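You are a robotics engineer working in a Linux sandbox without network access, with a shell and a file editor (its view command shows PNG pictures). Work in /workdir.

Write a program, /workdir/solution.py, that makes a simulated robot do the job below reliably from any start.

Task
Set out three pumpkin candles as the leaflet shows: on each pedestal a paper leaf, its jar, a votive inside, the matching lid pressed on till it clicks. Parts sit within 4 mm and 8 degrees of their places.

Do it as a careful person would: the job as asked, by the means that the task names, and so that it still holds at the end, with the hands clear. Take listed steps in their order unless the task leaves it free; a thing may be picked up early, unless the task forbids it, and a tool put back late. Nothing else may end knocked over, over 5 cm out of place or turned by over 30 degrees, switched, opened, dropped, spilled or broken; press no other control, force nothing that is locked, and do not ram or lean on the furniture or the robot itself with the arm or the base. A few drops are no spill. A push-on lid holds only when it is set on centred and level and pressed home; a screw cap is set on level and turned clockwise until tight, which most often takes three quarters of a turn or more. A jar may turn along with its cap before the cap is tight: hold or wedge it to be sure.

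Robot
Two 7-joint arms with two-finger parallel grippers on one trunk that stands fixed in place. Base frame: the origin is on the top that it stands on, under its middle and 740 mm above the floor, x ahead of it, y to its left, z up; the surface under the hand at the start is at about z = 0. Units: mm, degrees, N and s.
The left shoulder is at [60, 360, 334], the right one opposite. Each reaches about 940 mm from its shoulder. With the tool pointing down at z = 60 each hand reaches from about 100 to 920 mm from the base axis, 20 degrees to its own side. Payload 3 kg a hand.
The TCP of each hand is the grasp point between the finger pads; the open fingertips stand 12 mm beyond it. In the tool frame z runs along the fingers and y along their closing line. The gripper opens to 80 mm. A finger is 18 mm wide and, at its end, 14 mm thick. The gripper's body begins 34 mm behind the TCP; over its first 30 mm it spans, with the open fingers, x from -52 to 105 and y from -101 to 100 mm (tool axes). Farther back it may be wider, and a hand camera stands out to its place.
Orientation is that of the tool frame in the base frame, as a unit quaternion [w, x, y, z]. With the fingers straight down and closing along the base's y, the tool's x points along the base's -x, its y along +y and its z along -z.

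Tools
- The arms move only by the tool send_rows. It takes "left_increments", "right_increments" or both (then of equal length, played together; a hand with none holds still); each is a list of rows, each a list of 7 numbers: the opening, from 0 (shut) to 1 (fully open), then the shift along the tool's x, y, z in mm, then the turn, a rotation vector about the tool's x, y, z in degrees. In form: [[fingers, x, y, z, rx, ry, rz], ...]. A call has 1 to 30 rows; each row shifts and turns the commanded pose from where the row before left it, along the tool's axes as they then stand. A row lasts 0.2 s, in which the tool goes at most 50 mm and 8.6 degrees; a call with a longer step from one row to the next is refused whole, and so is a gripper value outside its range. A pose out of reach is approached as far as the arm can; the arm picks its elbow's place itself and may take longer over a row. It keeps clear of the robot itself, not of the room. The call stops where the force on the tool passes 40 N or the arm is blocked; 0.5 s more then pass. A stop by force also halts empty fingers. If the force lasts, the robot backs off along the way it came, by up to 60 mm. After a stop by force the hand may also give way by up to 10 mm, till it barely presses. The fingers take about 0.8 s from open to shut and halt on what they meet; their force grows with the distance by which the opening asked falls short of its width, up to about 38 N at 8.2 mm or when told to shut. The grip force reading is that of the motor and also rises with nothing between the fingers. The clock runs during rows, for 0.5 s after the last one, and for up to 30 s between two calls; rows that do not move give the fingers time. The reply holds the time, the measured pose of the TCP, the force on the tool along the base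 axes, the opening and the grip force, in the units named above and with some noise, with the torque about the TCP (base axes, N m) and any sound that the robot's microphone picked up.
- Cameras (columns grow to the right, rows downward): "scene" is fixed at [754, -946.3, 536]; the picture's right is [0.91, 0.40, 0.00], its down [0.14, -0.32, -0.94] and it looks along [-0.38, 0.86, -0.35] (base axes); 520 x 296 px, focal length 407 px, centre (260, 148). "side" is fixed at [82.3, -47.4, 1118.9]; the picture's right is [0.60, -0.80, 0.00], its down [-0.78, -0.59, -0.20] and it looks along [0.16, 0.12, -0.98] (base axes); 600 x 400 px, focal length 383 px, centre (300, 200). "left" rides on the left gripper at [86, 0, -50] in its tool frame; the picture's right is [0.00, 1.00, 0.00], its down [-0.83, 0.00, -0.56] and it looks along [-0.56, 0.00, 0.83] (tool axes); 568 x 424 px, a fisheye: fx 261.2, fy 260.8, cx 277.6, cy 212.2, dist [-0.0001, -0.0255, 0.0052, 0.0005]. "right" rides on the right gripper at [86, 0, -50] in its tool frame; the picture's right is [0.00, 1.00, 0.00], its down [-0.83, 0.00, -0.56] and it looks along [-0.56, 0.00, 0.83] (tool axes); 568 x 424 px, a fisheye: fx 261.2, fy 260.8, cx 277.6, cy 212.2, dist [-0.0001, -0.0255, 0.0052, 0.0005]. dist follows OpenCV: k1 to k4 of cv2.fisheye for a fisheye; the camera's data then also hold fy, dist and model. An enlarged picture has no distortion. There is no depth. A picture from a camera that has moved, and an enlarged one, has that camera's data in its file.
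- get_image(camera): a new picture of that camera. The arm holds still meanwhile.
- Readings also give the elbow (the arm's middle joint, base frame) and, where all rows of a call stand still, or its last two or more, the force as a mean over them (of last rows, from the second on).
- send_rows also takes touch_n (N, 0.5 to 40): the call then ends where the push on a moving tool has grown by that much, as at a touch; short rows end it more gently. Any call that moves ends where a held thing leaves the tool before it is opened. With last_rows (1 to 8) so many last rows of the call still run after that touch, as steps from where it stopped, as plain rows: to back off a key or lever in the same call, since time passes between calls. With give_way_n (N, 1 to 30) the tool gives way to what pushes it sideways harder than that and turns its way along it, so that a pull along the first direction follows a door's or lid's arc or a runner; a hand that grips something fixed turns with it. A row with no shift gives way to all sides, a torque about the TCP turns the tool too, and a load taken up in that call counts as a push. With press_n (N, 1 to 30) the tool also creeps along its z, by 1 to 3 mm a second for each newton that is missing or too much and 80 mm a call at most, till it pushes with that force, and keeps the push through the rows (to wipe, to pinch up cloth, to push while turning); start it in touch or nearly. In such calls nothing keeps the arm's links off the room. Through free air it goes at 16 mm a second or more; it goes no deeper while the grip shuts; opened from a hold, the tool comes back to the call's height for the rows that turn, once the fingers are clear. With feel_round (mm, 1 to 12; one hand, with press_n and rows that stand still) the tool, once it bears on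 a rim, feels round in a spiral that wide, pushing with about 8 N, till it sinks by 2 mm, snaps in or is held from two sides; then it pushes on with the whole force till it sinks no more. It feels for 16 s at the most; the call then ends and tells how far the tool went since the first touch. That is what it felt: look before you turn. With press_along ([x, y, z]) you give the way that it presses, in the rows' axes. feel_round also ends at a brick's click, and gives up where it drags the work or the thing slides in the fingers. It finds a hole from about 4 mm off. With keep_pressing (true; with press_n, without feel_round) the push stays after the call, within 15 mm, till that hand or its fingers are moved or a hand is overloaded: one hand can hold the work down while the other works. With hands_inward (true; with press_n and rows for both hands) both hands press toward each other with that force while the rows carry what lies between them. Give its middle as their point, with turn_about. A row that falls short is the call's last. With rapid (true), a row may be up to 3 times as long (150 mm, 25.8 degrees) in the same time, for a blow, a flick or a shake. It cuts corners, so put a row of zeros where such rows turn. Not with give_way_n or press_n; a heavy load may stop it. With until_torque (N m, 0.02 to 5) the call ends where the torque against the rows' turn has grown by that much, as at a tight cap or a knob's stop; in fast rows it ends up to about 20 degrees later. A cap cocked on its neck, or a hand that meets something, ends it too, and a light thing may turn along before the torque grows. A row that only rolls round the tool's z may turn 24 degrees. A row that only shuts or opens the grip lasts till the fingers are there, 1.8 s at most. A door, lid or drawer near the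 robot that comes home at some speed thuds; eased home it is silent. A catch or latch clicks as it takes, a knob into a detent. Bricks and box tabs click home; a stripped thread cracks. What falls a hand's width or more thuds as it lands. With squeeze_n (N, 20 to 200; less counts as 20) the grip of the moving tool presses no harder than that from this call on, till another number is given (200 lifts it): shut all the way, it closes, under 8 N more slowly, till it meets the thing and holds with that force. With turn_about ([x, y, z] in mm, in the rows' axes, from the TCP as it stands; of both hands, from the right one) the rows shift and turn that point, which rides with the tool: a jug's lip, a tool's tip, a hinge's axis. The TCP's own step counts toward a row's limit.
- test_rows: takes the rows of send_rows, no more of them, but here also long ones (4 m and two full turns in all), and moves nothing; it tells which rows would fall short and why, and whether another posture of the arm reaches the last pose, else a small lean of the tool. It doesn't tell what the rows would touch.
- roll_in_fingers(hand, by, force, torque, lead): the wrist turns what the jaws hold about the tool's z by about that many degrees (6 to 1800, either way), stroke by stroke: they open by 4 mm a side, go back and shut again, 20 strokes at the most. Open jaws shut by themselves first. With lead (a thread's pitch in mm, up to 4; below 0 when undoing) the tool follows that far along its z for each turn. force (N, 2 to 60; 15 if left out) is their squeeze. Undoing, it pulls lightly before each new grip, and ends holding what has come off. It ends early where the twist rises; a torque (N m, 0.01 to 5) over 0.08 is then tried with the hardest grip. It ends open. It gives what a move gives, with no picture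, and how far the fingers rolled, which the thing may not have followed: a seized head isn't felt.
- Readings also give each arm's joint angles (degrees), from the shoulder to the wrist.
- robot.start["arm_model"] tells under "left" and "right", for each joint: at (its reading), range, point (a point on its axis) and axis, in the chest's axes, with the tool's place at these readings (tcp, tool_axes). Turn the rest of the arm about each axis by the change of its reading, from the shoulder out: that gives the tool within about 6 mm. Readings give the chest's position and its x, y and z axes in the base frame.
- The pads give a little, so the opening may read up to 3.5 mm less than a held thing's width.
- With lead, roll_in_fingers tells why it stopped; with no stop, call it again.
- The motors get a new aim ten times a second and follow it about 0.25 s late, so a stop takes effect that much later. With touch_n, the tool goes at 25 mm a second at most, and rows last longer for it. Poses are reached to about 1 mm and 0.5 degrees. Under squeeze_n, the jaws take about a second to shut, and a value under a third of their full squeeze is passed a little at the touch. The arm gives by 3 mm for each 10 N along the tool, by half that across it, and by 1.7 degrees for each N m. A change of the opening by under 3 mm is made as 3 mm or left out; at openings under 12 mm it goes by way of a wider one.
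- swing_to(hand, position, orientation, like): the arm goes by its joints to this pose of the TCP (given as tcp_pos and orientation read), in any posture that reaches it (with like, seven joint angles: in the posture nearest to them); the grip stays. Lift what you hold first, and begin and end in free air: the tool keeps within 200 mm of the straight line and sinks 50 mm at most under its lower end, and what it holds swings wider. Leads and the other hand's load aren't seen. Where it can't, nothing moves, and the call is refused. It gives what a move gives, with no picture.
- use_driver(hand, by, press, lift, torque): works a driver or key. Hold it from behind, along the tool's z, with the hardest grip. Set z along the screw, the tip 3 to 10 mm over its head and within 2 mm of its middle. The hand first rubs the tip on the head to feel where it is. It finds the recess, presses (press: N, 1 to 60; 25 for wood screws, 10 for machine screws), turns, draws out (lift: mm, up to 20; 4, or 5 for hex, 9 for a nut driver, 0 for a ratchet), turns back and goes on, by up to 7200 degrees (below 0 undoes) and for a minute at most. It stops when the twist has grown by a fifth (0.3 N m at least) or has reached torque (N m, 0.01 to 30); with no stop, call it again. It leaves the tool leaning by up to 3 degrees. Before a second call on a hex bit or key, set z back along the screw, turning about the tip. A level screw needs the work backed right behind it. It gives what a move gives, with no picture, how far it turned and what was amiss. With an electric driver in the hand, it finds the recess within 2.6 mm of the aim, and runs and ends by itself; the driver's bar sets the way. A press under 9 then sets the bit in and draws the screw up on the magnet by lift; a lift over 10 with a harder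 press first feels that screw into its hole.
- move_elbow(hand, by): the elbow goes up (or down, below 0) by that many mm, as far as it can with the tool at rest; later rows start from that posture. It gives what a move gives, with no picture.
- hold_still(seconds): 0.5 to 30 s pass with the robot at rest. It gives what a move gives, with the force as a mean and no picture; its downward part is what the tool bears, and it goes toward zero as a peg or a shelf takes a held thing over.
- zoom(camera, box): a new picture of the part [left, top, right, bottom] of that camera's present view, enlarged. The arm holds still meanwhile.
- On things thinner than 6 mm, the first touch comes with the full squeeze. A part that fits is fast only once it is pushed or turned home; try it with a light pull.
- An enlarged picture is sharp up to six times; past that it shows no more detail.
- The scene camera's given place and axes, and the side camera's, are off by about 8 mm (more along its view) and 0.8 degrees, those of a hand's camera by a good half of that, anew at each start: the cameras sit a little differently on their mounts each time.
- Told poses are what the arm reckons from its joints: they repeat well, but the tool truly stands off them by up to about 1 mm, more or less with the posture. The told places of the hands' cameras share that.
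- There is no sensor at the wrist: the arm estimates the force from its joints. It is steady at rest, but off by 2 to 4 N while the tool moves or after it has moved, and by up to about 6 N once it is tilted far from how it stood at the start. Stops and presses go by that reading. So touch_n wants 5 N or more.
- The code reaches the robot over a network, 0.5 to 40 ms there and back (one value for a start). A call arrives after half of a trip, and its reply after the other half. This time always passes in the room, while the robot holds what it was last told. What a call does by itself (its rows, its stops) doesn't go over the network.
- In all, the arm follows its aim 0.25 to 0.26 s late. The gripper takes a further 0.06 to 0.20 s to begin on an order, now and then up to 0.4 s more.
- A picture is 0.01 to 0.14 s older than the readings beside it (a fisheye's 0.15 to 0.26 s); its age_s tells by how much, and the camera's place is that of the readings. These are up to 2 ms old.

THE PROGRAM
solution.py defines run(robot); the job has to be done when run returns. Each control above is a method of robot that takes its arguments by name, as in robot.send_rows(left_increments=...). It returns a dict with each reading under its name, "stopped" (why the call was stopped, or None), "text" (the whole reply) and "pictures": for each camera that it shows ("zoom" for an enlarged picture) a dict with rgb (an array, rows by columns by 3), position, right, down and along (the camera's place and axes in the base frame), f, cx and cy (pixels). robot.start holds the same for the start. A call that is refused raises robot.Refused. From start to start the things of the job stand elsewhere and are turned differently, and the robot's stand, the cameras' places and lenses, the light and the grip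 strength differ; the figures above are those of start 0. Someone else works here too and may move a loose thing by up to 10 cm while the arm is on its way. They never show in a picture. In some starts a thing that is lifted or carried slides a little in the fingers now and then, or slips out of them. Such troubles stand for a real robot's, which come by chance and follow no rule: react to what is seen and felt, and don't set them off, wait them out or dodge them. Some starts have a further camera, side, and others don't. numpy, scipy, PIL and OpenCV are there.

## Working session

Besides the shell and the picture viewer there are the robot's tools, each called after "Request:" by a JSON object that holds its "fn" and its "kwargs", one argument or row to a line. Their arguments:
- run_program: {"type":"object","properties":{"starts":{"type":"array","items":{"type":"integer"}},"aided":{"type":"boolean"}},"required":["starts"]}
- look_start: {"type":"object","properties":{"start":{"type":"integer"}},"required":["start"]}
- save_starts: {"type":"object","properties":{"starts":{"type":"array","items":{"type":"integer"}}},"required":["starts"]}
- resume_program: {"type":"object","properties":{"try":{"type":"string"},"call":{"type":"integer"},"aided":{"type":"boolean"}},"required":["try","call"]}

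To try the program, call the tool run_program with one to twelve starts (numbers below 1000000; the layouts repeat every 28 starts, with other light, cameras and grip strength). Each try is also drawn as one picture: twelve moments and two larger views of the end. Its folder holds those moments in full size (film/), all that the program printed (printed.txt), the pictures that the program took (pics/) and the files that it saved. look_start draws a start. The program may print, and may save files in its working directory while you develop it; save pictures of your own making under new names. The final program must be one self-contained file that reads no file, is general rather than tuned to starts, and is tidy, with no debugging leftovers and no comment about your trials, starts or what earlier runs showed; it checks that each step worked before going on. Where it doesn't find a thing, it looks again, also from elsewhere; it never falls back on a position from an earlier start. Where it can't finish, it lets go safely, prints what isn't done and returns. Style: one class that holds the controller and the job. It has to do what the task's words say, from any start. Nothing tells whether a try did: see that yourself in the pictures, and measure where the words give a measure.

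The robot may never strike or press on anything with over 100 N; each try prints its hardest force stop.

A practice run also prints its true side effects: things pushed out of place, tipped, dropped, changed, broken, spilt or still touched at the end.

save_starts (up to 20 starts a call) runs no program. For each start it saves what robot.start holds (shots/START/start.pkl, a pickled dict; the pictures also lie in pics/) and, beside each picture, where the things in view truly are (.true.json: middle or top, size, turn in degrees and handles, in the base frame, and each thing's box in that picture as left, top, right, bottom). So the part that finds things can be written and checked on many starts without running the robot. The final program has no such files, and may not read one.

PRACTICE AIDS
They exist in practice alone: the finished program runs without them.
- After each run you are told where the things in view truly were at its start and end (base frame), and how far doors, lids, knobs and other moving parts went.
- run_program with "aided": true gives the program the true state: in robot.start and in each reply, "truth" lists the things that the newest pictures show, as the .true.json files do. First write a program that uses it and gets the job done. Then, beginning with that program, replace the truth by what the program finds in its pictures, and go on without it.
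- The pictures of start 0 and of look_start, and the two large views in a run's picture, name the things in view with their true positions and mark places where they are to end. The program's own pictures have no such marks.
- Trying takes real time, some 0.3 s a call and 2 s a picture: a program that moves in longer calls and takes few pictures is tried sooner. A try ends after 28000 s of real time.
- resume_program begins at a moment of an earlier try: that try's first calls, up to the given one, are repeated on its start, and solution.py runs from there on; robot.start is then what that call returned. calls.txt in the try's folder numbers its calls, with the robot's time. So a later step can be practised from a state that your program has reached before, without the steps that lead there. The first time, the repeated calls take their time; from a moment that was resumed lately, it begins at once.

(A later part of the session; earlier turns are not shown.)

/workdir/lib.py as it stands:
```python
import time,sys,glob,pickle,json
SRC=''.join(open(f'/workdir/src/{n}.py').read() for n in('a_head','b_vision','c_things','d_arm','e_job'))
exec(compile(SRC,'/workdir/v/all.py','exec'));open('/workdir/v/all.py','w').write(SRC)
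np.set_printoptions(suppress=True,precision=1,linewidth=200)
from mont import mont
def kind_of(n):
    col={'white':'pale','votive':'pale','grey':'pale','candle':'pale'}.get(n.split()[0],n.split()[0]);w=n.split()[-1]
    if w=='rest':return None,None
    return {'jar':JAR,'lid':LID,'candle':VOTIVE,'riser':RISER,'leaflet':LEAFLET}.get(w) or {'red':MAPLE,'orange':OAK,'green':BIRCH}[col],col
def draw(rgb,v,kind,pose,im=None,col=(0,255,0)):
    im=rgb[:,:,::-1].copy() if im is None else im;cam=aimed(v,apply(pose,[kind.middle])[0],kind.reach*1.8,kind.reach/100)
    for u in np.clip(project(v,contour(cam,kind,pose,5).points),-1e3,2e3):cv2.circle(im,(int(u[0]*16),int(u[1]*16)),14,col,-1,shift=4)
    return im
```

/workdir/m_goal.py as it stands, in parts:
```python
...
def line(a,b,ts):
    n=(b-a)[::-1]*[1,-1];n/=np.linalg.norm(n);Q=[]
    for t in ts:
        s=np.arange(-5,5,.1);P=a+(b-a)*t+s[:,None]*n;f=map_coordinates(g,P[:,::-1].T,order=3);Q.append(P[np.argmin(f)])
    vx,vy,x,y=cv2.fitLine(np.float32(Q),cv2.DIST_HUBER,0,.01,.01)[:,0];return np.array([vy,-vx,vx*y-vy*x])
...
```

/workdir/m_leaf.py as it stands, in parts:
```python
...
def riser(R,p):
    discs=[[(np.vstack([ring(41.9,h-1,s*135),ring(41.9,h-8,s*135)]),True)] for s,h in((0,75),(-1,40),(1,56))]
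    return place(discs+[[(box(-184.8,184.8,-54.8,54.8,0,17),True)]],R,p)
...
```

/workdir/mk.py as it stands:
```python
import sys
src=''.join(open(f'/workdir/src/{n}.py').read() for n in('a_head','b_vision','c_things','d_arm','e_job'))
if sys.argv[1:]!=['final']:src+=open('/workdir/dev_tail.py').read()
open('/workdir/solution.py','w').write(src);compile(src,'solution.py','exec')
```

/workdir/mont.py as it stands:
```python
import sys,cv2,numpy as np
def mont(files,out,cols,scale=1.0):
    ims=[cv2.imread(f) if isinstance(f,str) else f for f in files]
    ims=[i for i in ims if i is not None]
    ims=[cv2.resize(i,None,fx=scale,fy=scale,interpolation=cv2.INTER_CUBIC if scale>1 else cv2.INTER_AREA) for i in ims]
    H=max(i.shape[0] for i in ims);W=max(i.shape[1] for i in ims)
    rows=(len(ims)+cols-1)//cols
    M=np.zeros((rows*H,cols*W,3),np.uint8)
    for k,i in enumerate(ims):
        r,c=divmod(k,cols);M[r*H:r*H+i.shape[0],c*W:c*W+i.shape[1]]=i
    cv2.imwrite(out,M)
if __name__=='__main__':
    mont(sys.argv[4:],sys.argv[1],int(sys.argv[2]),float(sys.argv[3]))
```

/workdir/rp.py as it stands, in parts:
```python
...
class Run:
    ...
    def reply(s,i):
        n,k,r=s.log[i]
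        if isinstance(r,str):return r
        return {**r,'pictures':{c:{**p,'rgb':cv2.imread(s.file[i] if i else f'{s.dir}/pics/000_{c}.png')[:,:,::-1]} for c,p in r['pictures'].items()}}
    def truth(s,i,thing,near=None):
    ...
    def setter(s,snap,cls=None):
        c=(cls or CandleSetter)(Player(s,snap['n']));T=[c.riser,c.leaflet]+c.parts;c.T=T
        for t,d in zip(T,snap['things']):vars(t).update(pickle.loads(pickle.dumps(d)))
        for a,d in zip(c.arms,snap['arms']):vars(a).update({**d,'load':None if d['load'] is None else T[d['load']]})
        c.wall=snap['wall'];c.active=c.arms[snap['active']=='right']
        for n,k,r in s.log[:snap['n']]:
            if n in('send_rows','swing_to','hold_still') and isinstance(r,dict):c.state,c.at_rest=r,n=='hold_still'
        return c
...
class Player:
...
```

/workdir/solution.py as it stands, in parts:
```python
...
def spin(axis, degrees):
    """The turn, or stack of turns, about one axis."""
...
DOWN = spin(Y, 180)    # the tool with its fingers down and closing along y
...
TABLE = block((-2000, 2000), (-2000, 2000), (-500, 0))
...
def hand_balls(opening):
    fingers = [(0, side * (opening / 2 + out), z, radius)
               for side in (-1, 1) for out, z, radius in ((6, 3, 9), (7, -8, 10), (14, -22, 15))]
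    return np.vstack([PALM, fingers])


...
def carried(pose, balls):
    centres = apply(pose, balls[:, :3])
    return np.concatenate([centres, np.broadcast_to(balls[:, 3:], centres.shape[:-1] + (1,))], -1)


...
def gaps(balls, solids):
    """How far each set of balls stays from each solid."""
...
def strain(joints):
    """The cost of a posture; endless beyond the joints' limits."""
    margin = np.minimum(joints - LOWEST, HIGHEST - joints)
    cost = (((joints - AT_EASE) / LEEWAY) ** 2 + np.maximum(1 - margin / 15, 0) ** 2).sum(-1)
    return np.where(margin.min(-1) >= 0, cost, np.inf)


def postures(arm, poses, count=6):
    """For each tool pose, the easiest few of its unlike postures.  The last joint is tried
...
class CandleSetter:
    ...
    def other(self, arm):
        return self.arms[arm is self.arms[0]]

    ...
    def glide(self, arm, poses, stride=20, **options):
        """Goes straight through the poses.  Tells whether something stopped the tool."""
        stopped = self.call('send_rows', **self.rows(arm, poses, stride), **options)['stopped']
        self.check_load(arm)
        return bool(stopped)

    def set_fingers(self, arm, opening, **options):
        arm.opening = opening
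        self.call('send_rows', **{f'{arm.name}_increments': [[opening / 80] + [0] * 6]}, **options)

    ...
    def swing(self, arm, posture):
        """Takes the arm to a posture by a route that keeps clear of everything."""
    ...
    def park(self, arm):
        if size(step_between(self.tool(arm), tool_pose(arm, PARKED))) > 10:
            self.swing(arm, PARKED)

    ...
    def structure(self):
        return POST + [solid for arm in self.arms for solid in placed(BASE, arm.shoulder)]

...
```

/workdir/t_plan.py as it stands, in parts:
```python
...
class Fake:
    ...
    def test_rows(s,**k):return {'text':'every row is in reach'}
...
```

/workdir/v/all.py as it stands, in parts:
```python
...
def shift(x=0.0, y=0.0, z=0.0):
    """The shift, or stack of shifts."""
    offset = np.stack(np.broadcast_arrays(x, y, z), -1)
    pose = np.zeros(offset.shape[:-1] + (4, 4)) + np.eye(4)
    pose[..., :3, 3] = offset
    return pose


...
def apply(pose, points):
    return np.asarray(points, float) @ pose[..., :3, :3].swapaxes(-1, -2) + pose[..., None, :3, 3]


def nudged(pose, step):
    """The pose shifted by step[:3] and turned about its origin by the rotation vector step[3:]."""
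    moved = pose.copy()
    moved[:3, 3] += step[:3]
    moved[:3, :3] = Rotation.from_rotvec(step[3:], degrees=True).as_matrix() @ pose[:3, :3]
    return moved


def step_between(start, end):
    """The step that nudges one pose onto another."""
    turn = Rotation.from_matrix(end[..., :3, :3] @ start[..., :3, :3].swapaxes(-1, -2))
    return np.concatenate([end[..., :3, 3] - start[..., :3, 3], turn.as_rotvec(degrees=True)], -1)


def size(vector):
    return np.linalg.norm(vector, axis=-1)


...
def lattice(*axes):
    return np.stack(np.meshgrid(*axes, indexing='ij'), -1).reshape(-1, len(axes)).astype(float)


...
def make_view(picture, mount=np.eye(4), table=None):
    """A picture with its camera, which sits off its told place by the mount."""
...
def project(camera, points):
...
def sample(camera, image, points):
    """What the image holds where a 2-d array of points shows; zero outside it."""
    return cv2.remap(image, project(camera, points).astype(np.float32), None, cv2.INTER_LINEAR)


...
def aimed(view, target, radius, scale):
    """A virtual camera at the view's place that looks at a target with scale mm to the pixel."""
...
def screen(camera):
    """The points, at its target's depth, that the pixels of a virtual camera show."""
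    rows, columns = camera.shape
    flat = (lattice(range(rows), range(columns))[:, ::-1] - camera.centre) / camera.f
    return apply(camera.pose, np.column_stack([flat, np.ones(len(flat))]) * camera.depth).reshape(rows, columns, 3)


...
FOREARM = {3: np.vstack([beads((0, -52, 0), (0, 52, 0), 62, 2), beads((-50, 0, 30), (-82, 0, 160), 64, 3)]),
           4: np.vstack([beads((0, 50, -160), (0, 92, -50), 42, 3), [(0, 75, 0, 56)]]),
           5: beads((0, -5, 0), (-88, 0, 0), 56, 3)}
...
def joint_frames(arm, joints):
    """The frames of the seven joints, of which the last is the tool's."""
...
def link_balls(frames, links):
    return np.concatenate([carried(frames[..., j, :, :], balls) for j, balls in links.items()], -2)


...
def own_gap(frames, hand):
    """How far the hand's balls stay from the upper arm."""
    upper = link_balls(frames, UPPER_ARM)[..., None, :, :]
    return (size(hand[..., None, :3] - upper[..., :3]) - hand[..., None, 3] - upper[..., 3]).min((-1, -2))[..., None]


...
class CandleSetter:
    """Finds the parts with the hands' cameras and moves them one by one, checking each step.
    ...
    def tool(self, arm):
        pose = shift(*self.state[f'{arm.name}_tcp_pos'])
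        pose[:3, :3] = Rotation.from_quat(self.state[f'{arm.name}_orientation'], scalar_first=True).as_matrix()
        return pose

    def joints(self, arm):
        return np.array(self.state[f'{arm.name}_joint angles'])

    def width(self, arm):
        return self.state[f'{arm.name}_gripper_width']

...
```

View /workdir/v/a.png

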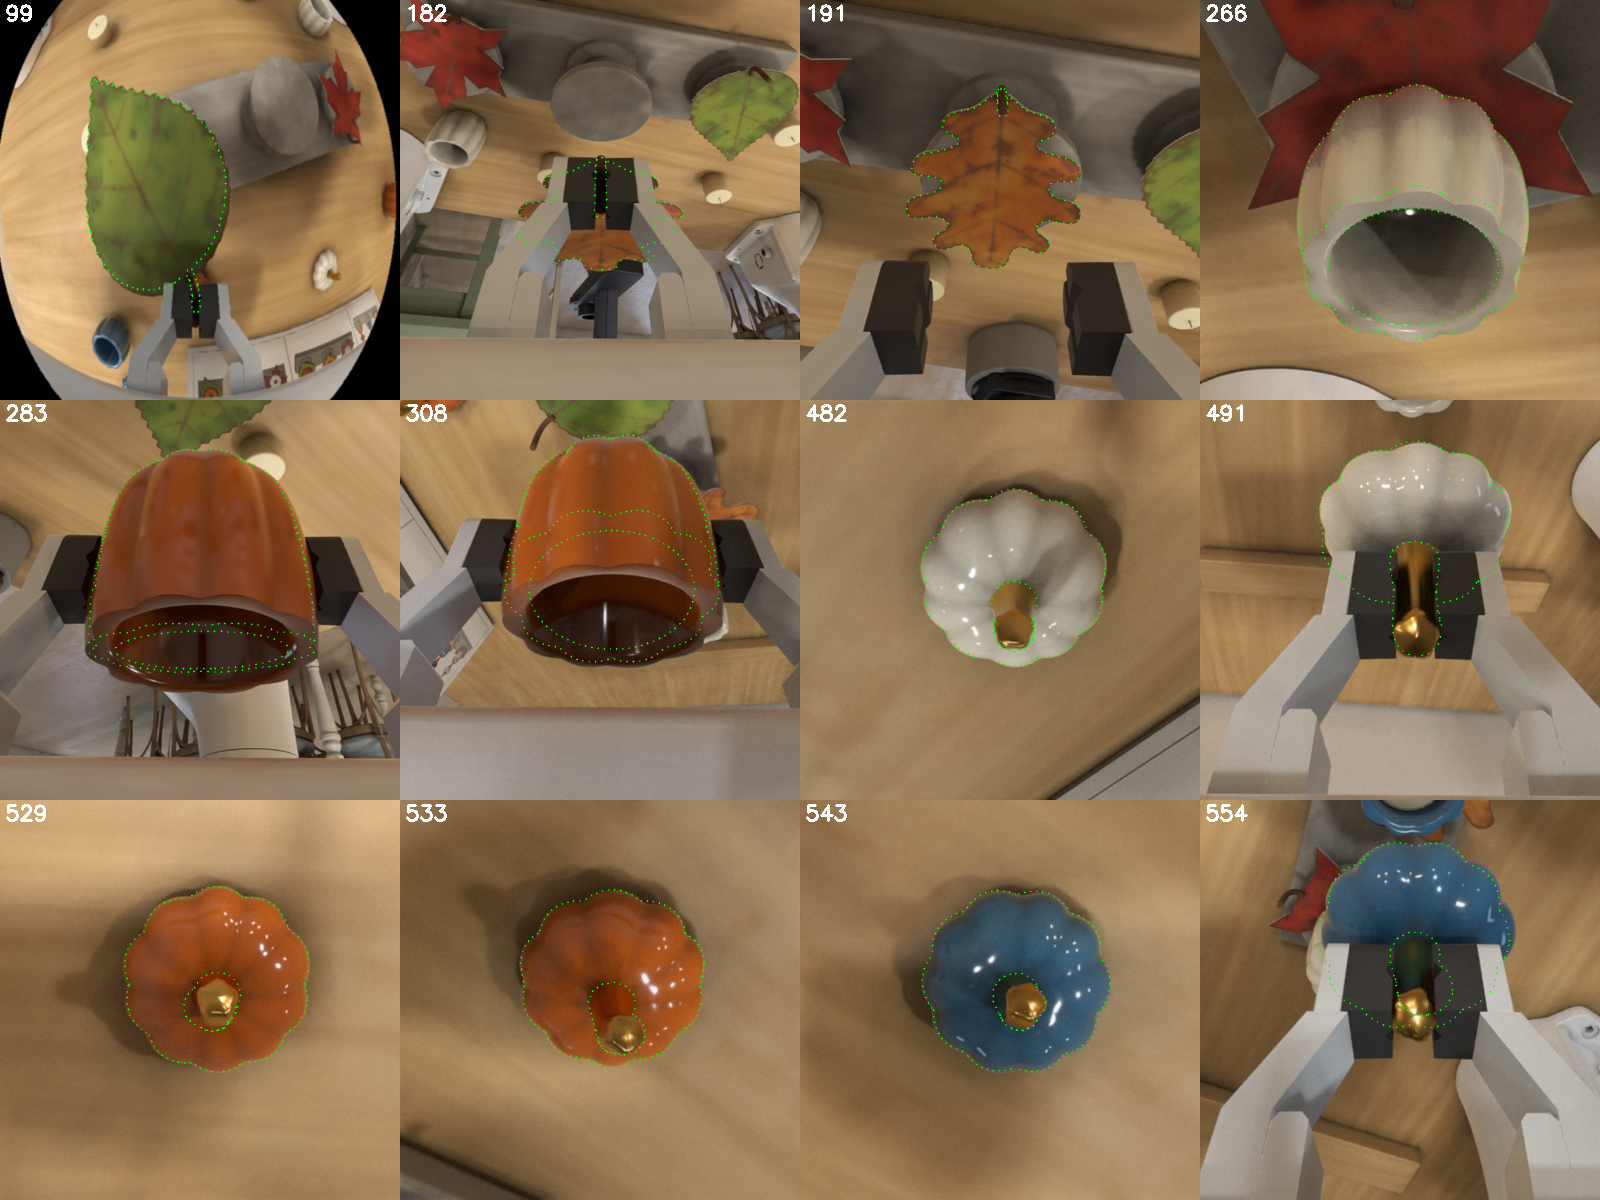

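```bash
cd /workdir; cat >> rp.py <<'EOF'
EOF
cat > t_track.py <<'EOF'
from rp import *
R=Run(sys.argv[1]);c=CandleSetter(Player(R));cmd={}
lo,hi=map(int,sys.argv[2:4])
for i,(n,k,r) in enumerate(R.log):
    if isinstance(r,str) or n not in('send_rows','swing_to','hold_still'):continue
    for a in c.arms:
        if n=='swing_to' and k['hand']==a.name:
            c.state=r;cmd[a.name]=shift(*k['position']);cmd[a.name][:3,:3]=Rotation.from_quat(k['orientation'],scalar_first=True).as_matrix()
            if lo<=i<hi:print(i,'swing meas-cmd',step_between(cmd[a.name],c.tool(a)))
        rows=k.get(a.name+'_increments')
        if rows:
            T0=T=c.tool(a);C=cmd.get(a.name,T)
            for w in rows:S=nudged(np.eye(4),np.array(w[1:],float));T=T@S;C=C@S
            cmd[a.name]=C;c.state=r
            if lo<=i<hi:print(i,a.name[0],'move',step_between(T0,T)[:3],'meas-aim',step_between(T,c.tool(a)),'meas-cmd',step_between(C,c.tool(a))[:3],np.array(r[a.name+'_contact_force']),'STOP' if r['stopped'] else '')
    c.state=r
EOF
python t_track.py 011 170 265
```

```text
173 l move [  1.    2.2 -58.4] meas-aim [-0.1  0.4 -0.3 -0.1  0.2  0. ] meas-cmd [ 0.2  0.2 -0.4] [-1.8  2.3  0. ] 
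174 l move [  0.1  -0.4 -22.7] meas-aim [ 0.2  0.2  0.5  0.  -0.1  0.5] meas-cmd [0.4 0.4 0.1] [-0.8  0.8  0.5] 
175 l move [-0.2 -0.2 -7.5] meas-aim [-0.4 -0.2 -0.2  0.  -0.1 -0.1] meas-cmd [-0.   0.2 -0.2] [-1.3  1.  -0.1] 
176 l move [0. 0. 0.] meas-aim [-0.1  0.  -0.1 -0.2  0.  -0.1] meas-cmd [-0.1  0.2 -0.3] [-1.3  1.   0. ] 
177 l move [ 0.4  0.6 90.3] meas-aim [ 0.1 -0.5 -0.2  0.1  0.1 -0.1] meas-cmd [-0.2 -0.1 -0.5] [-0.8  0.6 -1. ] 
178 swing meas-cmd [ 0.4 -0.2  0.6 -0.1 -0.1 -0.1]
179 swing meas-cmd [ 0.1  0.4 -0.7 -0.1 -0.1  0.2]
184 l move [ -0.   -0.8 -60.6] meas-aim [-0.4  0.1  0.7  0.1  0.1 -0.2] meas-cmd [-0.  -0.   0.1] [ 0.3  0.8 -0.4] 
185 l move [  0.4  -0.1 -23.7] meas-aim [-0.1 -0.2 -0.6 -0.   0.  -0.2] meas-cmd [-0.1 -0.2 -0.5] [-0.9  1.5  1. ] 
186 l move [  0.1   0.2 -11.4] meas-aim [ 2.4 -0.2  2.5 -0.1 -0.   0.4] meas-cmd [ 2.3 -0.4  2. ] [1.8 0.3 4.9] 
187 l move [0. 0. 0.] meas-aim [ 0.   0.1 -0.1  0.   0.   0. ] meas-cmd [ 2.3 -0.3  1.9] [-0.4  0.9  0.5] 
188 l move [-1.5  0.2 92.6] meas-aim [-2.4  0.4 -1.8 -0.1 -0.  -0. ] meas-cmd [0.  0.3 0.2] [ 0.7 -0.1 -0.7] 
191 l move [0. 0. 0.] meas-aim [0. 0. 0. 0. 0. 0.] meas-cmd [ 0.2  0.3 -0.1] [ 0.7 -0.1 -0.8] 
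192 swing meas-cmd [-0.3  0.2  0.4 -0.   0.   0.1]
196 l move [  1.2   0.1 -59.4] meas-aim [ 0.3 -0.3 -0.2 -0.1 -0.3  0. ] meas-cmd [-0.3 -0.1  0.1] [ 0.3  0.1 -1.3] 
197 l move [ -0.3   0.3 -22.8] meas-aim [ 0.1 -0.2 -0.3 -0.1 -0.3  0. ] meas-cmd [-0.1 -0.3 -0.2] [-0.6  1.   0.6] 
198 l move [-0.1  0.2 -6.7] meas-aim [ 0.4 -0.1  0.4  0.1  0.3  0. ] meas-cmd [ 0.4 -0.4  0.2] [-1.   1.4 -0.4] 
199 l move [0. 0. 0.] meas-aim [-0.1  0.   0.   0.   0.   0. ] meas-cmd [ 0.3 -0.4  0.2] [-1.   1.5 -0.3] 
200 l move [-0.1  0.2 89.6] meas-aim [-0.6  0.5  0.4  0.1  0.2  0. ] meas-cmd [-0.5  0.2  0.6] [-0.8  0.2 -1.3] 
201 swing meas-cmd [ 0.3  0.7  0.1  0.1 -0.3 -0.2]
206 l move [ -0.3   0.3 -61.9] meas-aim [-0.2 -0.7 -0.5  0.   0.3 -0.1] meas-cmd [ 0.5 -0.  -0.3] [-2.3  0.9  1.2] 
207 l move [  0.2   0.7 -22.5] meas-aim [-0.6 -0.2  0.6 -0.4  0.1  0.4] meas-cmd [-0.1 -0.2  0.3] [-1.   1.2  2.7] 
208 l move [  0.6   0.2 -12.6] meas-aim [ 0.7 -0.3  2.7  0.1 -0.1  0. ] meas-cmd [ 0.6 -0.6  3. ] [-0.3  0.3  1.4] STOP
209 l move [0. 0. 0.] meas-aim [-1.4  0.5 -0.1  0.   0.   0. ] meas-cmd [-0.8 -0.1  2.9] [-1.6  0.5  0.1] 
210 l move [ 1.9  0.3 92.4] meas-aim [-0.1 -0.9  0.4  0.1 -0.1  0. ] meas-cmd [-1.  -0.7  3.4] [-1.   1.8 -1.7] 
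213 l move [0. 0. 0.] meas-aim [0. 0. 0. 0. 0. 0.] meas-cmd [-0.8 -0.6  3. ] [-1.   1.5 -1.4] 
214 swing meas-cmd [ 0.2  0.4 -0.4  0.2  0.   0.2]
218 l move [  0.6   0.  -58.7] meas-aim [ 0.3 -0.4  0.3 -0.2 -0.  -0.3] meas-cmd [ 0.5  0.  -0. ] [-1.3  2.1 -0.2] 
219 l move [ -0.3   0.4 -23.3] meas-aim [-1.1  0.2  0.  -0.2 -0.   0.2] meas-cmd [-0.6  0.2 -0. ] [1.3 1.7 0. ] 
220 l move [ 1.1 -0.2 -7. ] meas-aim [0.9 0.1 0.4 0.2 0.2 0.2] meas-cmd [0.3 0.3 0.4] [-2.   0.3  0.8] 
221 l move [0. 0. 0.] meas-aim [ 0.1 -0.1 -0.2  0.   0.   0. ] meas-cmd [0.4 0.2 0.2] [-1.  -0.3 -0.2] 
222 l move [-0.8  0.2 89.8] meas-aim [-0.6  0.4  0.   0.1  0.  -0.3] meas-cmd [0.  0.5 0.3] [-1.6  1.9 -2. ] 
223 swing meas-cmd [-0.3 -0.4  0.4 -0.3  0.1 -0. ]
228 l move [ -0.5  -1.3 -52.5] meas-aim [ 0.3  0.6 -0.8  0.  -0.   0.2] meas-cmd [-0.  -0.  -0.4] [-0.4  0.   0.7] 
229 l move [ -0.3  -0.6 -22.2] meas-aim [-0.4  0.1  1.   0.2 -0.  -0.2] meas-cmd [-0.4 -0.   0.7] [0.4 1.2 2.3] 
230 l move [  0.4  -0.1 -13. ] meas-aim [ 0.6  0.1 -0.5  0.  -0.   0.1] meas-cmd [0.2 0.  0.2] [-0.5  2.2  1. ] 
231 l move [0. 0. 0.] meas-aim [0. 0. 0. 0. 0. 0.] meas-cmd [0.2 0.  0.2] [-0.6  2.2  0.9] 
232 l move [-1.3 -0.5 95.4] meas-aim [-1.2 -0.3 -0.3  0.  -0.   0.1] meas-cmd [-1.  -0.2 -0.1] [-0.9  1.5 -1. ] 
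235 swing meas-cmd [ 0.2  0.5  0.4 -0.1 -0.2  0.1]
236 swing meas-cmd [ 0.1  0.3  0.5  0.1 -0.   0.1]
237 r move [0. 0. 0.] meas-aim [0.  0.  0.  0.1 0.  0. ] meas-cmd [ 0.2 -0.2  0.1] [-0.4  0.7  1.2] 
238 swing meas-cmd [ 0.3  0.2  0.6 -0.1  0.1 -0. ]
239 swing meas-cmd [ 0.7  0.4 -0.5 -0.2 -0.1 -0.1]
243 r move [0. 0. 0.] meas-aim [0. 0. 0. 0. 0. 0.] meas-cmd [ 0.6  0.5 -0.3] [-0.1  0.6 -0.5] 
244 swing meas-cmd [ 0.5 -0.3  0.2  0.1  0.1  0. ]
245 swing meas-cmd [ 0.8 -0.3 -0.2  0.  -0.1  0.1]
249 r move [ -9.5  10.7 -57.7] meas-aim [-0.6  0.6  0.3  0.2 -0.2 -0. ] meas-cmd [0.2 0.1 0. ] [-0.6  0.4  1.2] 
250 r move [  0.6  -0.6 -23.3] meas-aim [ 0.  -0.6  0.2  0.   0.3 -0. ] meas-cmd [ 0.3 -0.5  0.2] [0.2 1.1 1.1] 
251 r move [-0.   0.6 -7.2] meas-aim [ 0.2 -0.  -0.  -0.1 -0.   0. ] meas-cmd [ 0.5 -0.5  0.2] [-1.5  1.6  0.6] 
252 r move [0. 0. 0.] meas-aim [ 0.  -0.1 -0.1 -0.  -0.1 -0. ] meas-cmd [ 0.5 -0.6  0.1] [-1.6  1.4  0.5] 
253 r move [  9.3 -12.   88.1] meas-aim [-0.9  0.6  0.3 -0.3 -0.1  0. ] meas-cmd [-0.5  0.1  0.3] [-0.2  0.6 -0.1] 
254 swing meas-cmd [-0.5 -0.2  0.1 -0.  -0.1 -0.2]
259 r move [-16.4   2.4 -59. ] meas-aim [ 0.1  0.6  0.8 -0.1  0.  -0.1] meas-cmd [-0.5  0.5  0.7] [-0.6  0.8 -1. ] 
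260 r move [ -0.1  -0.6 -23.8] meas-aim [ 0.3 -0.4 -0.6 -0.2  0.  -0.1] meas-cmd [-0.1 -0.   0.1] [-0.9  1.1 -0.4] 
261 r move [ -0.3   0.4 -11.4] meas-aim [-0.1 -0.   6.4  0.2  0.2 -0. ] meas-cmd [-0.2 -0.1  6.5] [-0.7  2.4  1.6] STOP
262 r move [0. 0. 0.] meas-aim [ 0.   0.  -0.1  0.   0.   0. ] meas-cmd [-0.2 -0.1  6.4] [-0.8  2.3  1.3] 
263 r move [15.  -2.7 86.7] meas-aim [-0.   0.3 -0.  -0.1 -0.1 -0.1] meas-cmd [0.1 0.4 6.3] [-1.4  1.6 -0.5] 
```

```bash
cd /workdir; python - <<'EOF'
from rp import *
R=Run('011');ims=[]
for i in(190,98,490):
    c=R.setter({**R.events[-1]['after'],'n':i});n,k,r=R.log[i];p=next(iter(R.reply(i)['pictures'].values()));arm=c.arms[k['camera']=='right'];v=make_view(p,arm.mount);T=c.tool(arm);w=c.width(arm)
    cam=aimed(v,T[:3,3],45 if w>20 else 30,(45 if w>20 else 30)/320);im=sample(v,p['rgb'][:,:,::-1].copy(),screen(cam)).copy()
    for s in(1,-1):
        B=lattice((-9,9),(s*w/2,s*(w/2+14)),(-10,12));U=project(cam,apply(T,B))
        for a in range(8):
            for b in range(a):
                if (B[a]!=B[b]).sum()==1:cv2.line(im,tuple(U[a].round().astype(int)),tuple(U[b].round().astype(int)),(0,255,0))
    ims.append(im);print(w)
mont(ims[::2],'v/a.png',2)
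EOF
```

```text
31.3
3.5
8.4
```

View /workdir/v/a.png

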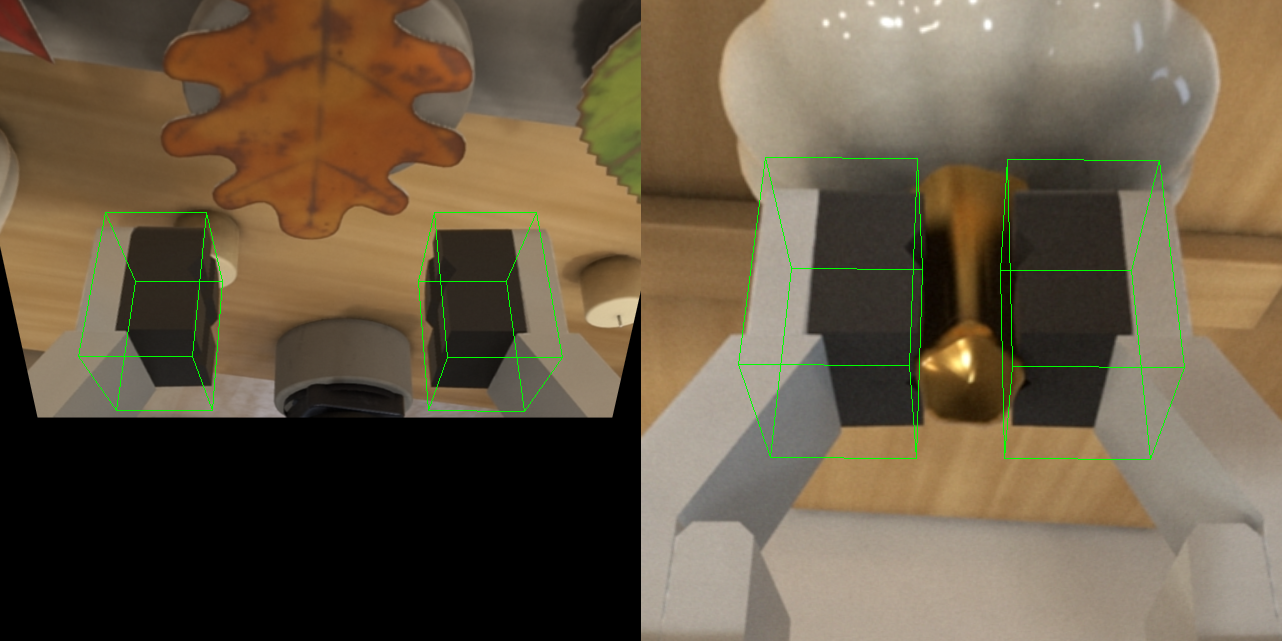

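```bash
cd /workdir; python mk.py final; cat >> solution.py <<'EOF'

import pickle
def run(robot):
    c=CandleSetter(robot);c.leaflet.pose=shift(660,176)@spin(Z,-94);c.riser.pose=shift(307,115)@spin(Z,-82);c.wall=800
    for a in c.arms:c.glide(a,[shift(z=420-c.tool(a)[2,3])@c.tool(a)],40)
    rng=np.random.default_rng(0);out=[]
    for arm in c.arms:
        c.park(c.other(arm));c.swing(arm,np.array([0,0,0,120,0,60,-45.]));arm.opening=32;c.set_fingers(arm,32)
        n=0
        while n<260:
            cx,cy,r=[(0,0,(85,170)),(60,360,(95,190)),(60,-360,(95,190))][rng.integers(3)];an=rng.uniform(-2,2);rr=rng.uniform(*r)
            P=shift(cx+rr*np.cos(an),cy+rr*np.sin(an),rng.uniform(25,40))@spin(Z,rng.uniform(0,360))@spin(Y,rng.choice([0,15,-15,30,-24,45,-33,58]))@DOWN
            if P[0,3]<30:continue
            g=gaps(carried(P,hand_balls(32))[None],c.structure()+[TABLE])[0]
            if not -12<g[:-1].min()<35 or g[-1]<0 or not np.isfinite(strain(postures(arm,P[None]))).any():continue
            n+=1;s=step_between(c.tool(arm),P);ax=c.tool(arm)[:3,:3]
            try:t=robot.test_rows(**{arm.name+'_increments':[[.4,*(s.reshape(2,3)@ax).ravel().tolist()]]})['text']
            except robot.Refused as e:t='REF '+str(e)
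            out.append((arm.name,P,g,t))
    pickle.dump(out,open('probe.pkl','wb'))
EOF
```

```text
(no output)
```

Request:
{"fn": "run_program", "kwargs": {
  "starts": [0],
  "aided": true
}}

```text
start 0: the program ran to its end; ended at 21 s after 530 calls; force stops 0; side effects: none; picture: runs/012_start0/film.png
truly, at the start (base frame, mm): grey candle riser middle [307.0, 115.0, 38.0], turned -82.0 degrees; red maple paper leaf middle [457.0, 587.0, 25.0], turned 130.0 degrees; white pumpkin jar middle [160.0, 246.0, 24.0], turned 56.0 degrees; votive candle middle [123.0, 124.0, 19.0], turned 7.0 degrees; orange oak paper leaf middle [89.0, 584.0, 23.0], turned 135.0 degrees; blue pumpkin jar middle [526.0, -145.0, 24.0], turned 133.0 degrees; votive candle middle [156.0, -117.0, 19.0], turned -82.0 degrees; green birch paper leaf middle [210.0, 399.0, 14.0], turned -90.0 degrees; orange pumpkin jar middle [431.0, 440.0, 24.0], turned 61.0 degrees; votive candle middle [296.0, -121.0, 19.0], turned 30.0 degrees; white jar lid middle [491.0, 211.0, 25.0], turned 132.0 degrees; blue jar lid middle [628.0, -141.0, 25.0], turned 16.0 degrees; orange jar lid middle [473.0, -10.0, 25.0], turned 5.0 degrees; candle leaflet middle [660.0, 176.0, 133.0], turned -94.0 degrees
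truly, at the end (base frame, mm): grey candle riser middle [307.0, 115.0, 38.0], turned -82.0 degrees; red maple paper leaf middle [457.0, 587.0, 25.0], turned 130.0 degrees; white pumpkin jar middle [160.0, 246.0, 24.0], turned 56.0 degrees; votive candle middle [123.0, 124.0, 19.0], turned 7.0 degrees; orange oak paper leaf middle [89.0, 584.0, 23.0], turned 135.0 degrees; blue pumpkin jar middle [526.0, -145.0, 24.0], turned 133.0 degrees; votive candle middle [156.0, -117.0, 19.0], turned -82.0 degrees; green birch paper leaf middle [210.0, 399.0, 14.0], turned -90.0 degrees; orange pumpkin jar middle [431.0, 440.0, 24.0], turned 61.0 degrees; votive candle middle [296.0, -121.0, 19.0], turned 30.0 degrees; white jar lid middle [491.0, 211.0, 25.0], turned 132.0 degrees; blue jar lid middle [628.0, -141.0, 25.0], turned 16.0 degrees; orange jar lid middle [473.0, -10.0, 25.0], turned 5.0 degrees
```

```bash
cd /workdir; python - <<'EOF'
from lib import *
import re,collections
D=pickle.load(open('runs/012_start0/probe.pkl','rb'))
C=collections.Counter(re.sub(r'-?[\d.]+','#',t).replace('left','H').replace('right','H') for a,P,g,t in D)
for t,n in C.most_common(12):print(n,t)
def ok(t):return 'no clear posture' not in t and 'no posture' not in t
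for name,sel in(('post',lambda a,P:abs(P[1,3])<172),('own',lambda a,P:P[1,3]*(1 if a=='left' else -1)>172),('other',lambda a,P:P[1,3]*(1 if a=='left' else -1)<-172)):
    print(name,end=': ')
    for lo in range(-12,35,4):
        r=[ok(t) for a,P,g,t in D if sel(a,P) and lo<=g[:-1].min()<lo+4];print(f'{lo}:{sum(r)}/{len(r)}',end='  ')
    print()
EOF
```

```text
144 every row is in reach
122 H hand would fall short: row # (row #: the arm would meet the robot's body; short by # mm and # degrees; no clear posture reaches the last pose from here; it does with the tool turned by [#, #, #] degrees about the base axes)
61 H hand would fall short: row # (row #: the arm would meet the robot's body; short by # mm and # degrees; no clear posture reaches the last pose from here)
56 H hand would fall short: row # (row #: joint # at its end (# is at the shoulder); short by # mm and # degrees; no clear posture reaches the last pose from here; it does with the tool turned by [#, #, #] degrees about the base axes)
43 H hand would fall short: row # (row #: the arm would meet the robot's body; short by # mm and # degrees; another posture of the arm reaches the last pose)
34 H hand would fall short: row # (row #: joint # at its end (# is at the shoulder); short by # mm and # degrees; another posture of the arm reaches the last pose)
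21 H hand would fall short: row # (row #: joint #, # at its end (# is at the shoulder); short by # mm and # degrees; no clear posture reaches the last pose from here; it does with the tool turned by [#, #, #] degrees about the base axes)
12 H hand would fall short: row # (row #: the arm would meet the other arm; short by # mm and # degrees; no clear posture reaches the last pose from here; it does with the tool turned by [#, #, #] degrees about the base axes)
12 H hand would fall short: row # (row #: joint # at its end (# is at the shoulder); short by # mm and # degrees; no clear posture reaches the last pose from here)
9 H hand would fall short: row # (row #: joint #, # at its end (# is at the shoulder); short by # mm and # degrees; another posture of the arm reaches the last pose)
3 H hand would fall short: row # (row #: joint #, # at its end (# is at the shoulder); short by # mm and # degrees; no clear posture reaches the last pose from here)
3 H hand would fall short: row # (row #: the arm would meet the other arm; short by # mm and # degrees; no clear posture reaches the last pose from here)
post: -12:19/25  -8:17/20  -4:28/30  0:17/18  4:33/37  8:12/13  12:11/13  16:14/16  20:10/12  24:8/14  28:6/6  32:4/4  
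own: -12:0/12  -8:0/17  -4:0/19  0:0/23  4:1/17  8:3/20  12:1/20  16:1/10  20:5/13  24:2/7  28:7/9  32:8/8  
other: -12:0/17  -8:1/17  -4:0/10  0:0/17  4:2/12  8:2/13  12:0/12  16:1/9  20:2/11  24:2/4  28:7/9  32:6/6  
```

```bash
cd /workdir; cat > t_probe.py <<'EOF'
from lib import *
from scipy.optimize import differential_evolution
D=[d for f in sys.argv[1:] for d in pickle.load(open(f,'rb')) if abs(d[1][1,3])>172]
ok=np.array(['no clear posture' not in t for a,P,g,t in D]);P=np.array([shift(-60,-360*np.sign(P[1,3]))@P for a,P,g,t in D])
B=hand_balls(32);H=carried(P,B);grp=np.array([0]*16+[1]*5+[2]*2+[3]*2+[4]*7+[5]*6);names='palmlow palmhigh box cam wrist fingers'.split()
rho=size(H[...,:2]);z=H[...,2];ang=np.abs(np.arctan2(H[...,1],H[...,0]))
def gap(p):
    R=np.maximum(p[0]+p[1]*np.clip(1-z/140,0,1)+p[2]*np.clip(1-z/140,0,1)*np.clip((ang-p[3])/(1.57-p[3]),0,1),0)
    return rho-R-H[...,3]-np.r_[0,p[4:9]][grp]
def loss(p):
    g=gap(p).min(1);return np.logaddexp(0,-np.where(ok,1,-1)*g/1.0).clip(0,4).sum()+.002*(p[4:]**2).sum()
r=differential_evolution(loss,[(50,110),(0,40),(0,40),(0,1.3)]+[(-40,25)]*5,seed=0,maxiter=150,popsize=12,polish=False)
G=gap(r.x);g=G.min(1);print(len(D),ok.sum(),r.x,r.fun,'wrong',((g>0)!=ok).sum())
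for k,n in enumerate(names):
    m=grp[G.argmin(1)]==k;print(n,m.sum(),'ok min',np.sort(g[m&ok])[:4],'bad max',np.sort(g[m&~ok])[-5:])
EOF
python t_probe.py runs/012_start0/probe.pkl
```

```text
312 51 [ 86.1  24.3  14.9   1.3  10.2   8.6   5.1 -16.   -2.3] 22.544808794678648 wrong 7
palmlow 99 ok min [-5.5  1.8  1.9  2.3] bad max [-4.4 -4.3 -2.7 -1.8 -0.9]
palmhigh 101 ok min [ 2.5  7.1 11.8] bad max [-7.1 -6.  -5.  -3.6 -2.5]
box 32 ok min [-2.5  0.1  0.6  1.4] bad max [-5.9 -4.5 -1.4  0.5  1.7]
cam 59 ok min [0.5 0.8 1.4 1.7] bad max [-6.8 -4.9 -0.5  1.1 23. ]
wrist 0 ok min [] bad max []
fingers 21 ok min [0.6 0.8 1.7 5. ] bad max [-17.4 -16.4 -10.2  -7.    0.6]
```

```bash
cd /workdir; python - <<'EOF'
from rp import *
R=Run('011');c=R.setter({**R.events[-1]['after'],'n':153});arm=c.arms[0]
for i in range(149,158):
    n,k,r=R.log[i]
    print(i,n,np.array(k.get('like',[])),np.array(k.get('position',[])),r if isinstance(r,str) else np.array(r.get('left_joint angles',[])))
q0=c.joints(arm);q1=np.array(R.log[153][1]['like']);Q=np.linspace(q0,q1,8);F=joint_frames(arm,Q);H=carried(F[:,-1],hand_balls(4))
print(F[:,-1,:3,3].T);print(gaps(H,c.structure()).min(1),gaps(link_balls(F,FOREARM),c.structure()).min(1),own_gap(F,H).T)
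print([ (j['range']) for j in R.log[0][2]['arm_model']['left']['joints']] if 'joints' in R.log[0][2]['arm_model']['left'] else R.log[0][2]['arm_model']['left']['range'])
D=[np.abs(np.array(r[k['hand']+'_joint angles'])-k['like']).max() for n,k,r in R.log if n=='swing_to' and isinstance(r,dict)];print(np.sort(D)[::-1][:20])
EOF
```

```text
149 send_rows [] [] [-60.5   8.5 -14.2 165.7  24.   45.3   0.5]
150 send_rows [] [] [-62.9  -5.5 -18.5 161.9  11.7  61.5   8.6]
151 swing_to [-48.7 -11.3   3.3 162.  -28.3  37.1 -13.3] [280.8 624.8 152.1] [-48.6 -11.3   3.  162.  -28.6  37.1 -13. ]
152 swing_to [-34.6 -17.1  25.  162.1 -68.4  12.7 -35.1] [466.9 413.6 205.9] [-33.5 -17.   24.1 162.  -68.7  13.2 -34.8]
153 swing_to [ -20.4  -22.9   46.8  162.2 -108.4  -11.7  -57. ] [341.  145.4 182.7] it found no way there; nothing moved
154 swing_to [  2.7   0.1  15.1 136.9 -56.1  30.8 -46.1] [586.6 218.1 251. ] [ -2.3   0.1  20.1 136.9 -56.1  30.8 -46.1]
155 swing_to [ 38.8  17.1   6.  111.9 -43.4  48.5 -57.5] [558.  -41.1 251.2] [ 38.1  17.1   6.9 111.9 -44.1  48.6 -56.8]
156 swing_to [ 75.   34.2  -3.   86.8 -30.8  66.1 -68.8] [ 345.8 -274.   227.7] [ 73.7  34.2  -1.3  86.6 -31.8  66.6 -68.3]
157 swing_to [ 75.   44.4  -4.   87.7 -33.   56.2 -63. ] [ 345.8 -274.   107.7] [ 73.   44.3  -1.5  87.6 -34.9  56.9 -62. ]
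[[467.2 470.4 465.6 452.9 433.  406.8 375.6 341. ]
 [413.1 365.9 318.9 273.9 232.7 196.8 167.3 145.4]
 [206.2 208.5 208.7 206.8 202.9 197.3 190.4 182.7]]
[100. 100. 100. 100. 100. 100. 100. 100.] [100. 100. 100. 100. 100. 100. 100. 100.] [[172.7 159.4 145.9 132.5 119.4 106.6  94.3  82.9]]
[[-164.0, 164.0], [-99.0, 99.0], [-164.0, 164.0], [6.0, 174.0], [-164.0, 164.0], [-33.0, 179.0], [-209.0, 119.0]]
[32.2 16.4  9.1  7.9  7.2  7.1  7.   6.6  6.4  6.2  5.8  5.6  5.   4.3  4.   4.   3.8  3.7  3.7  3.6]
```

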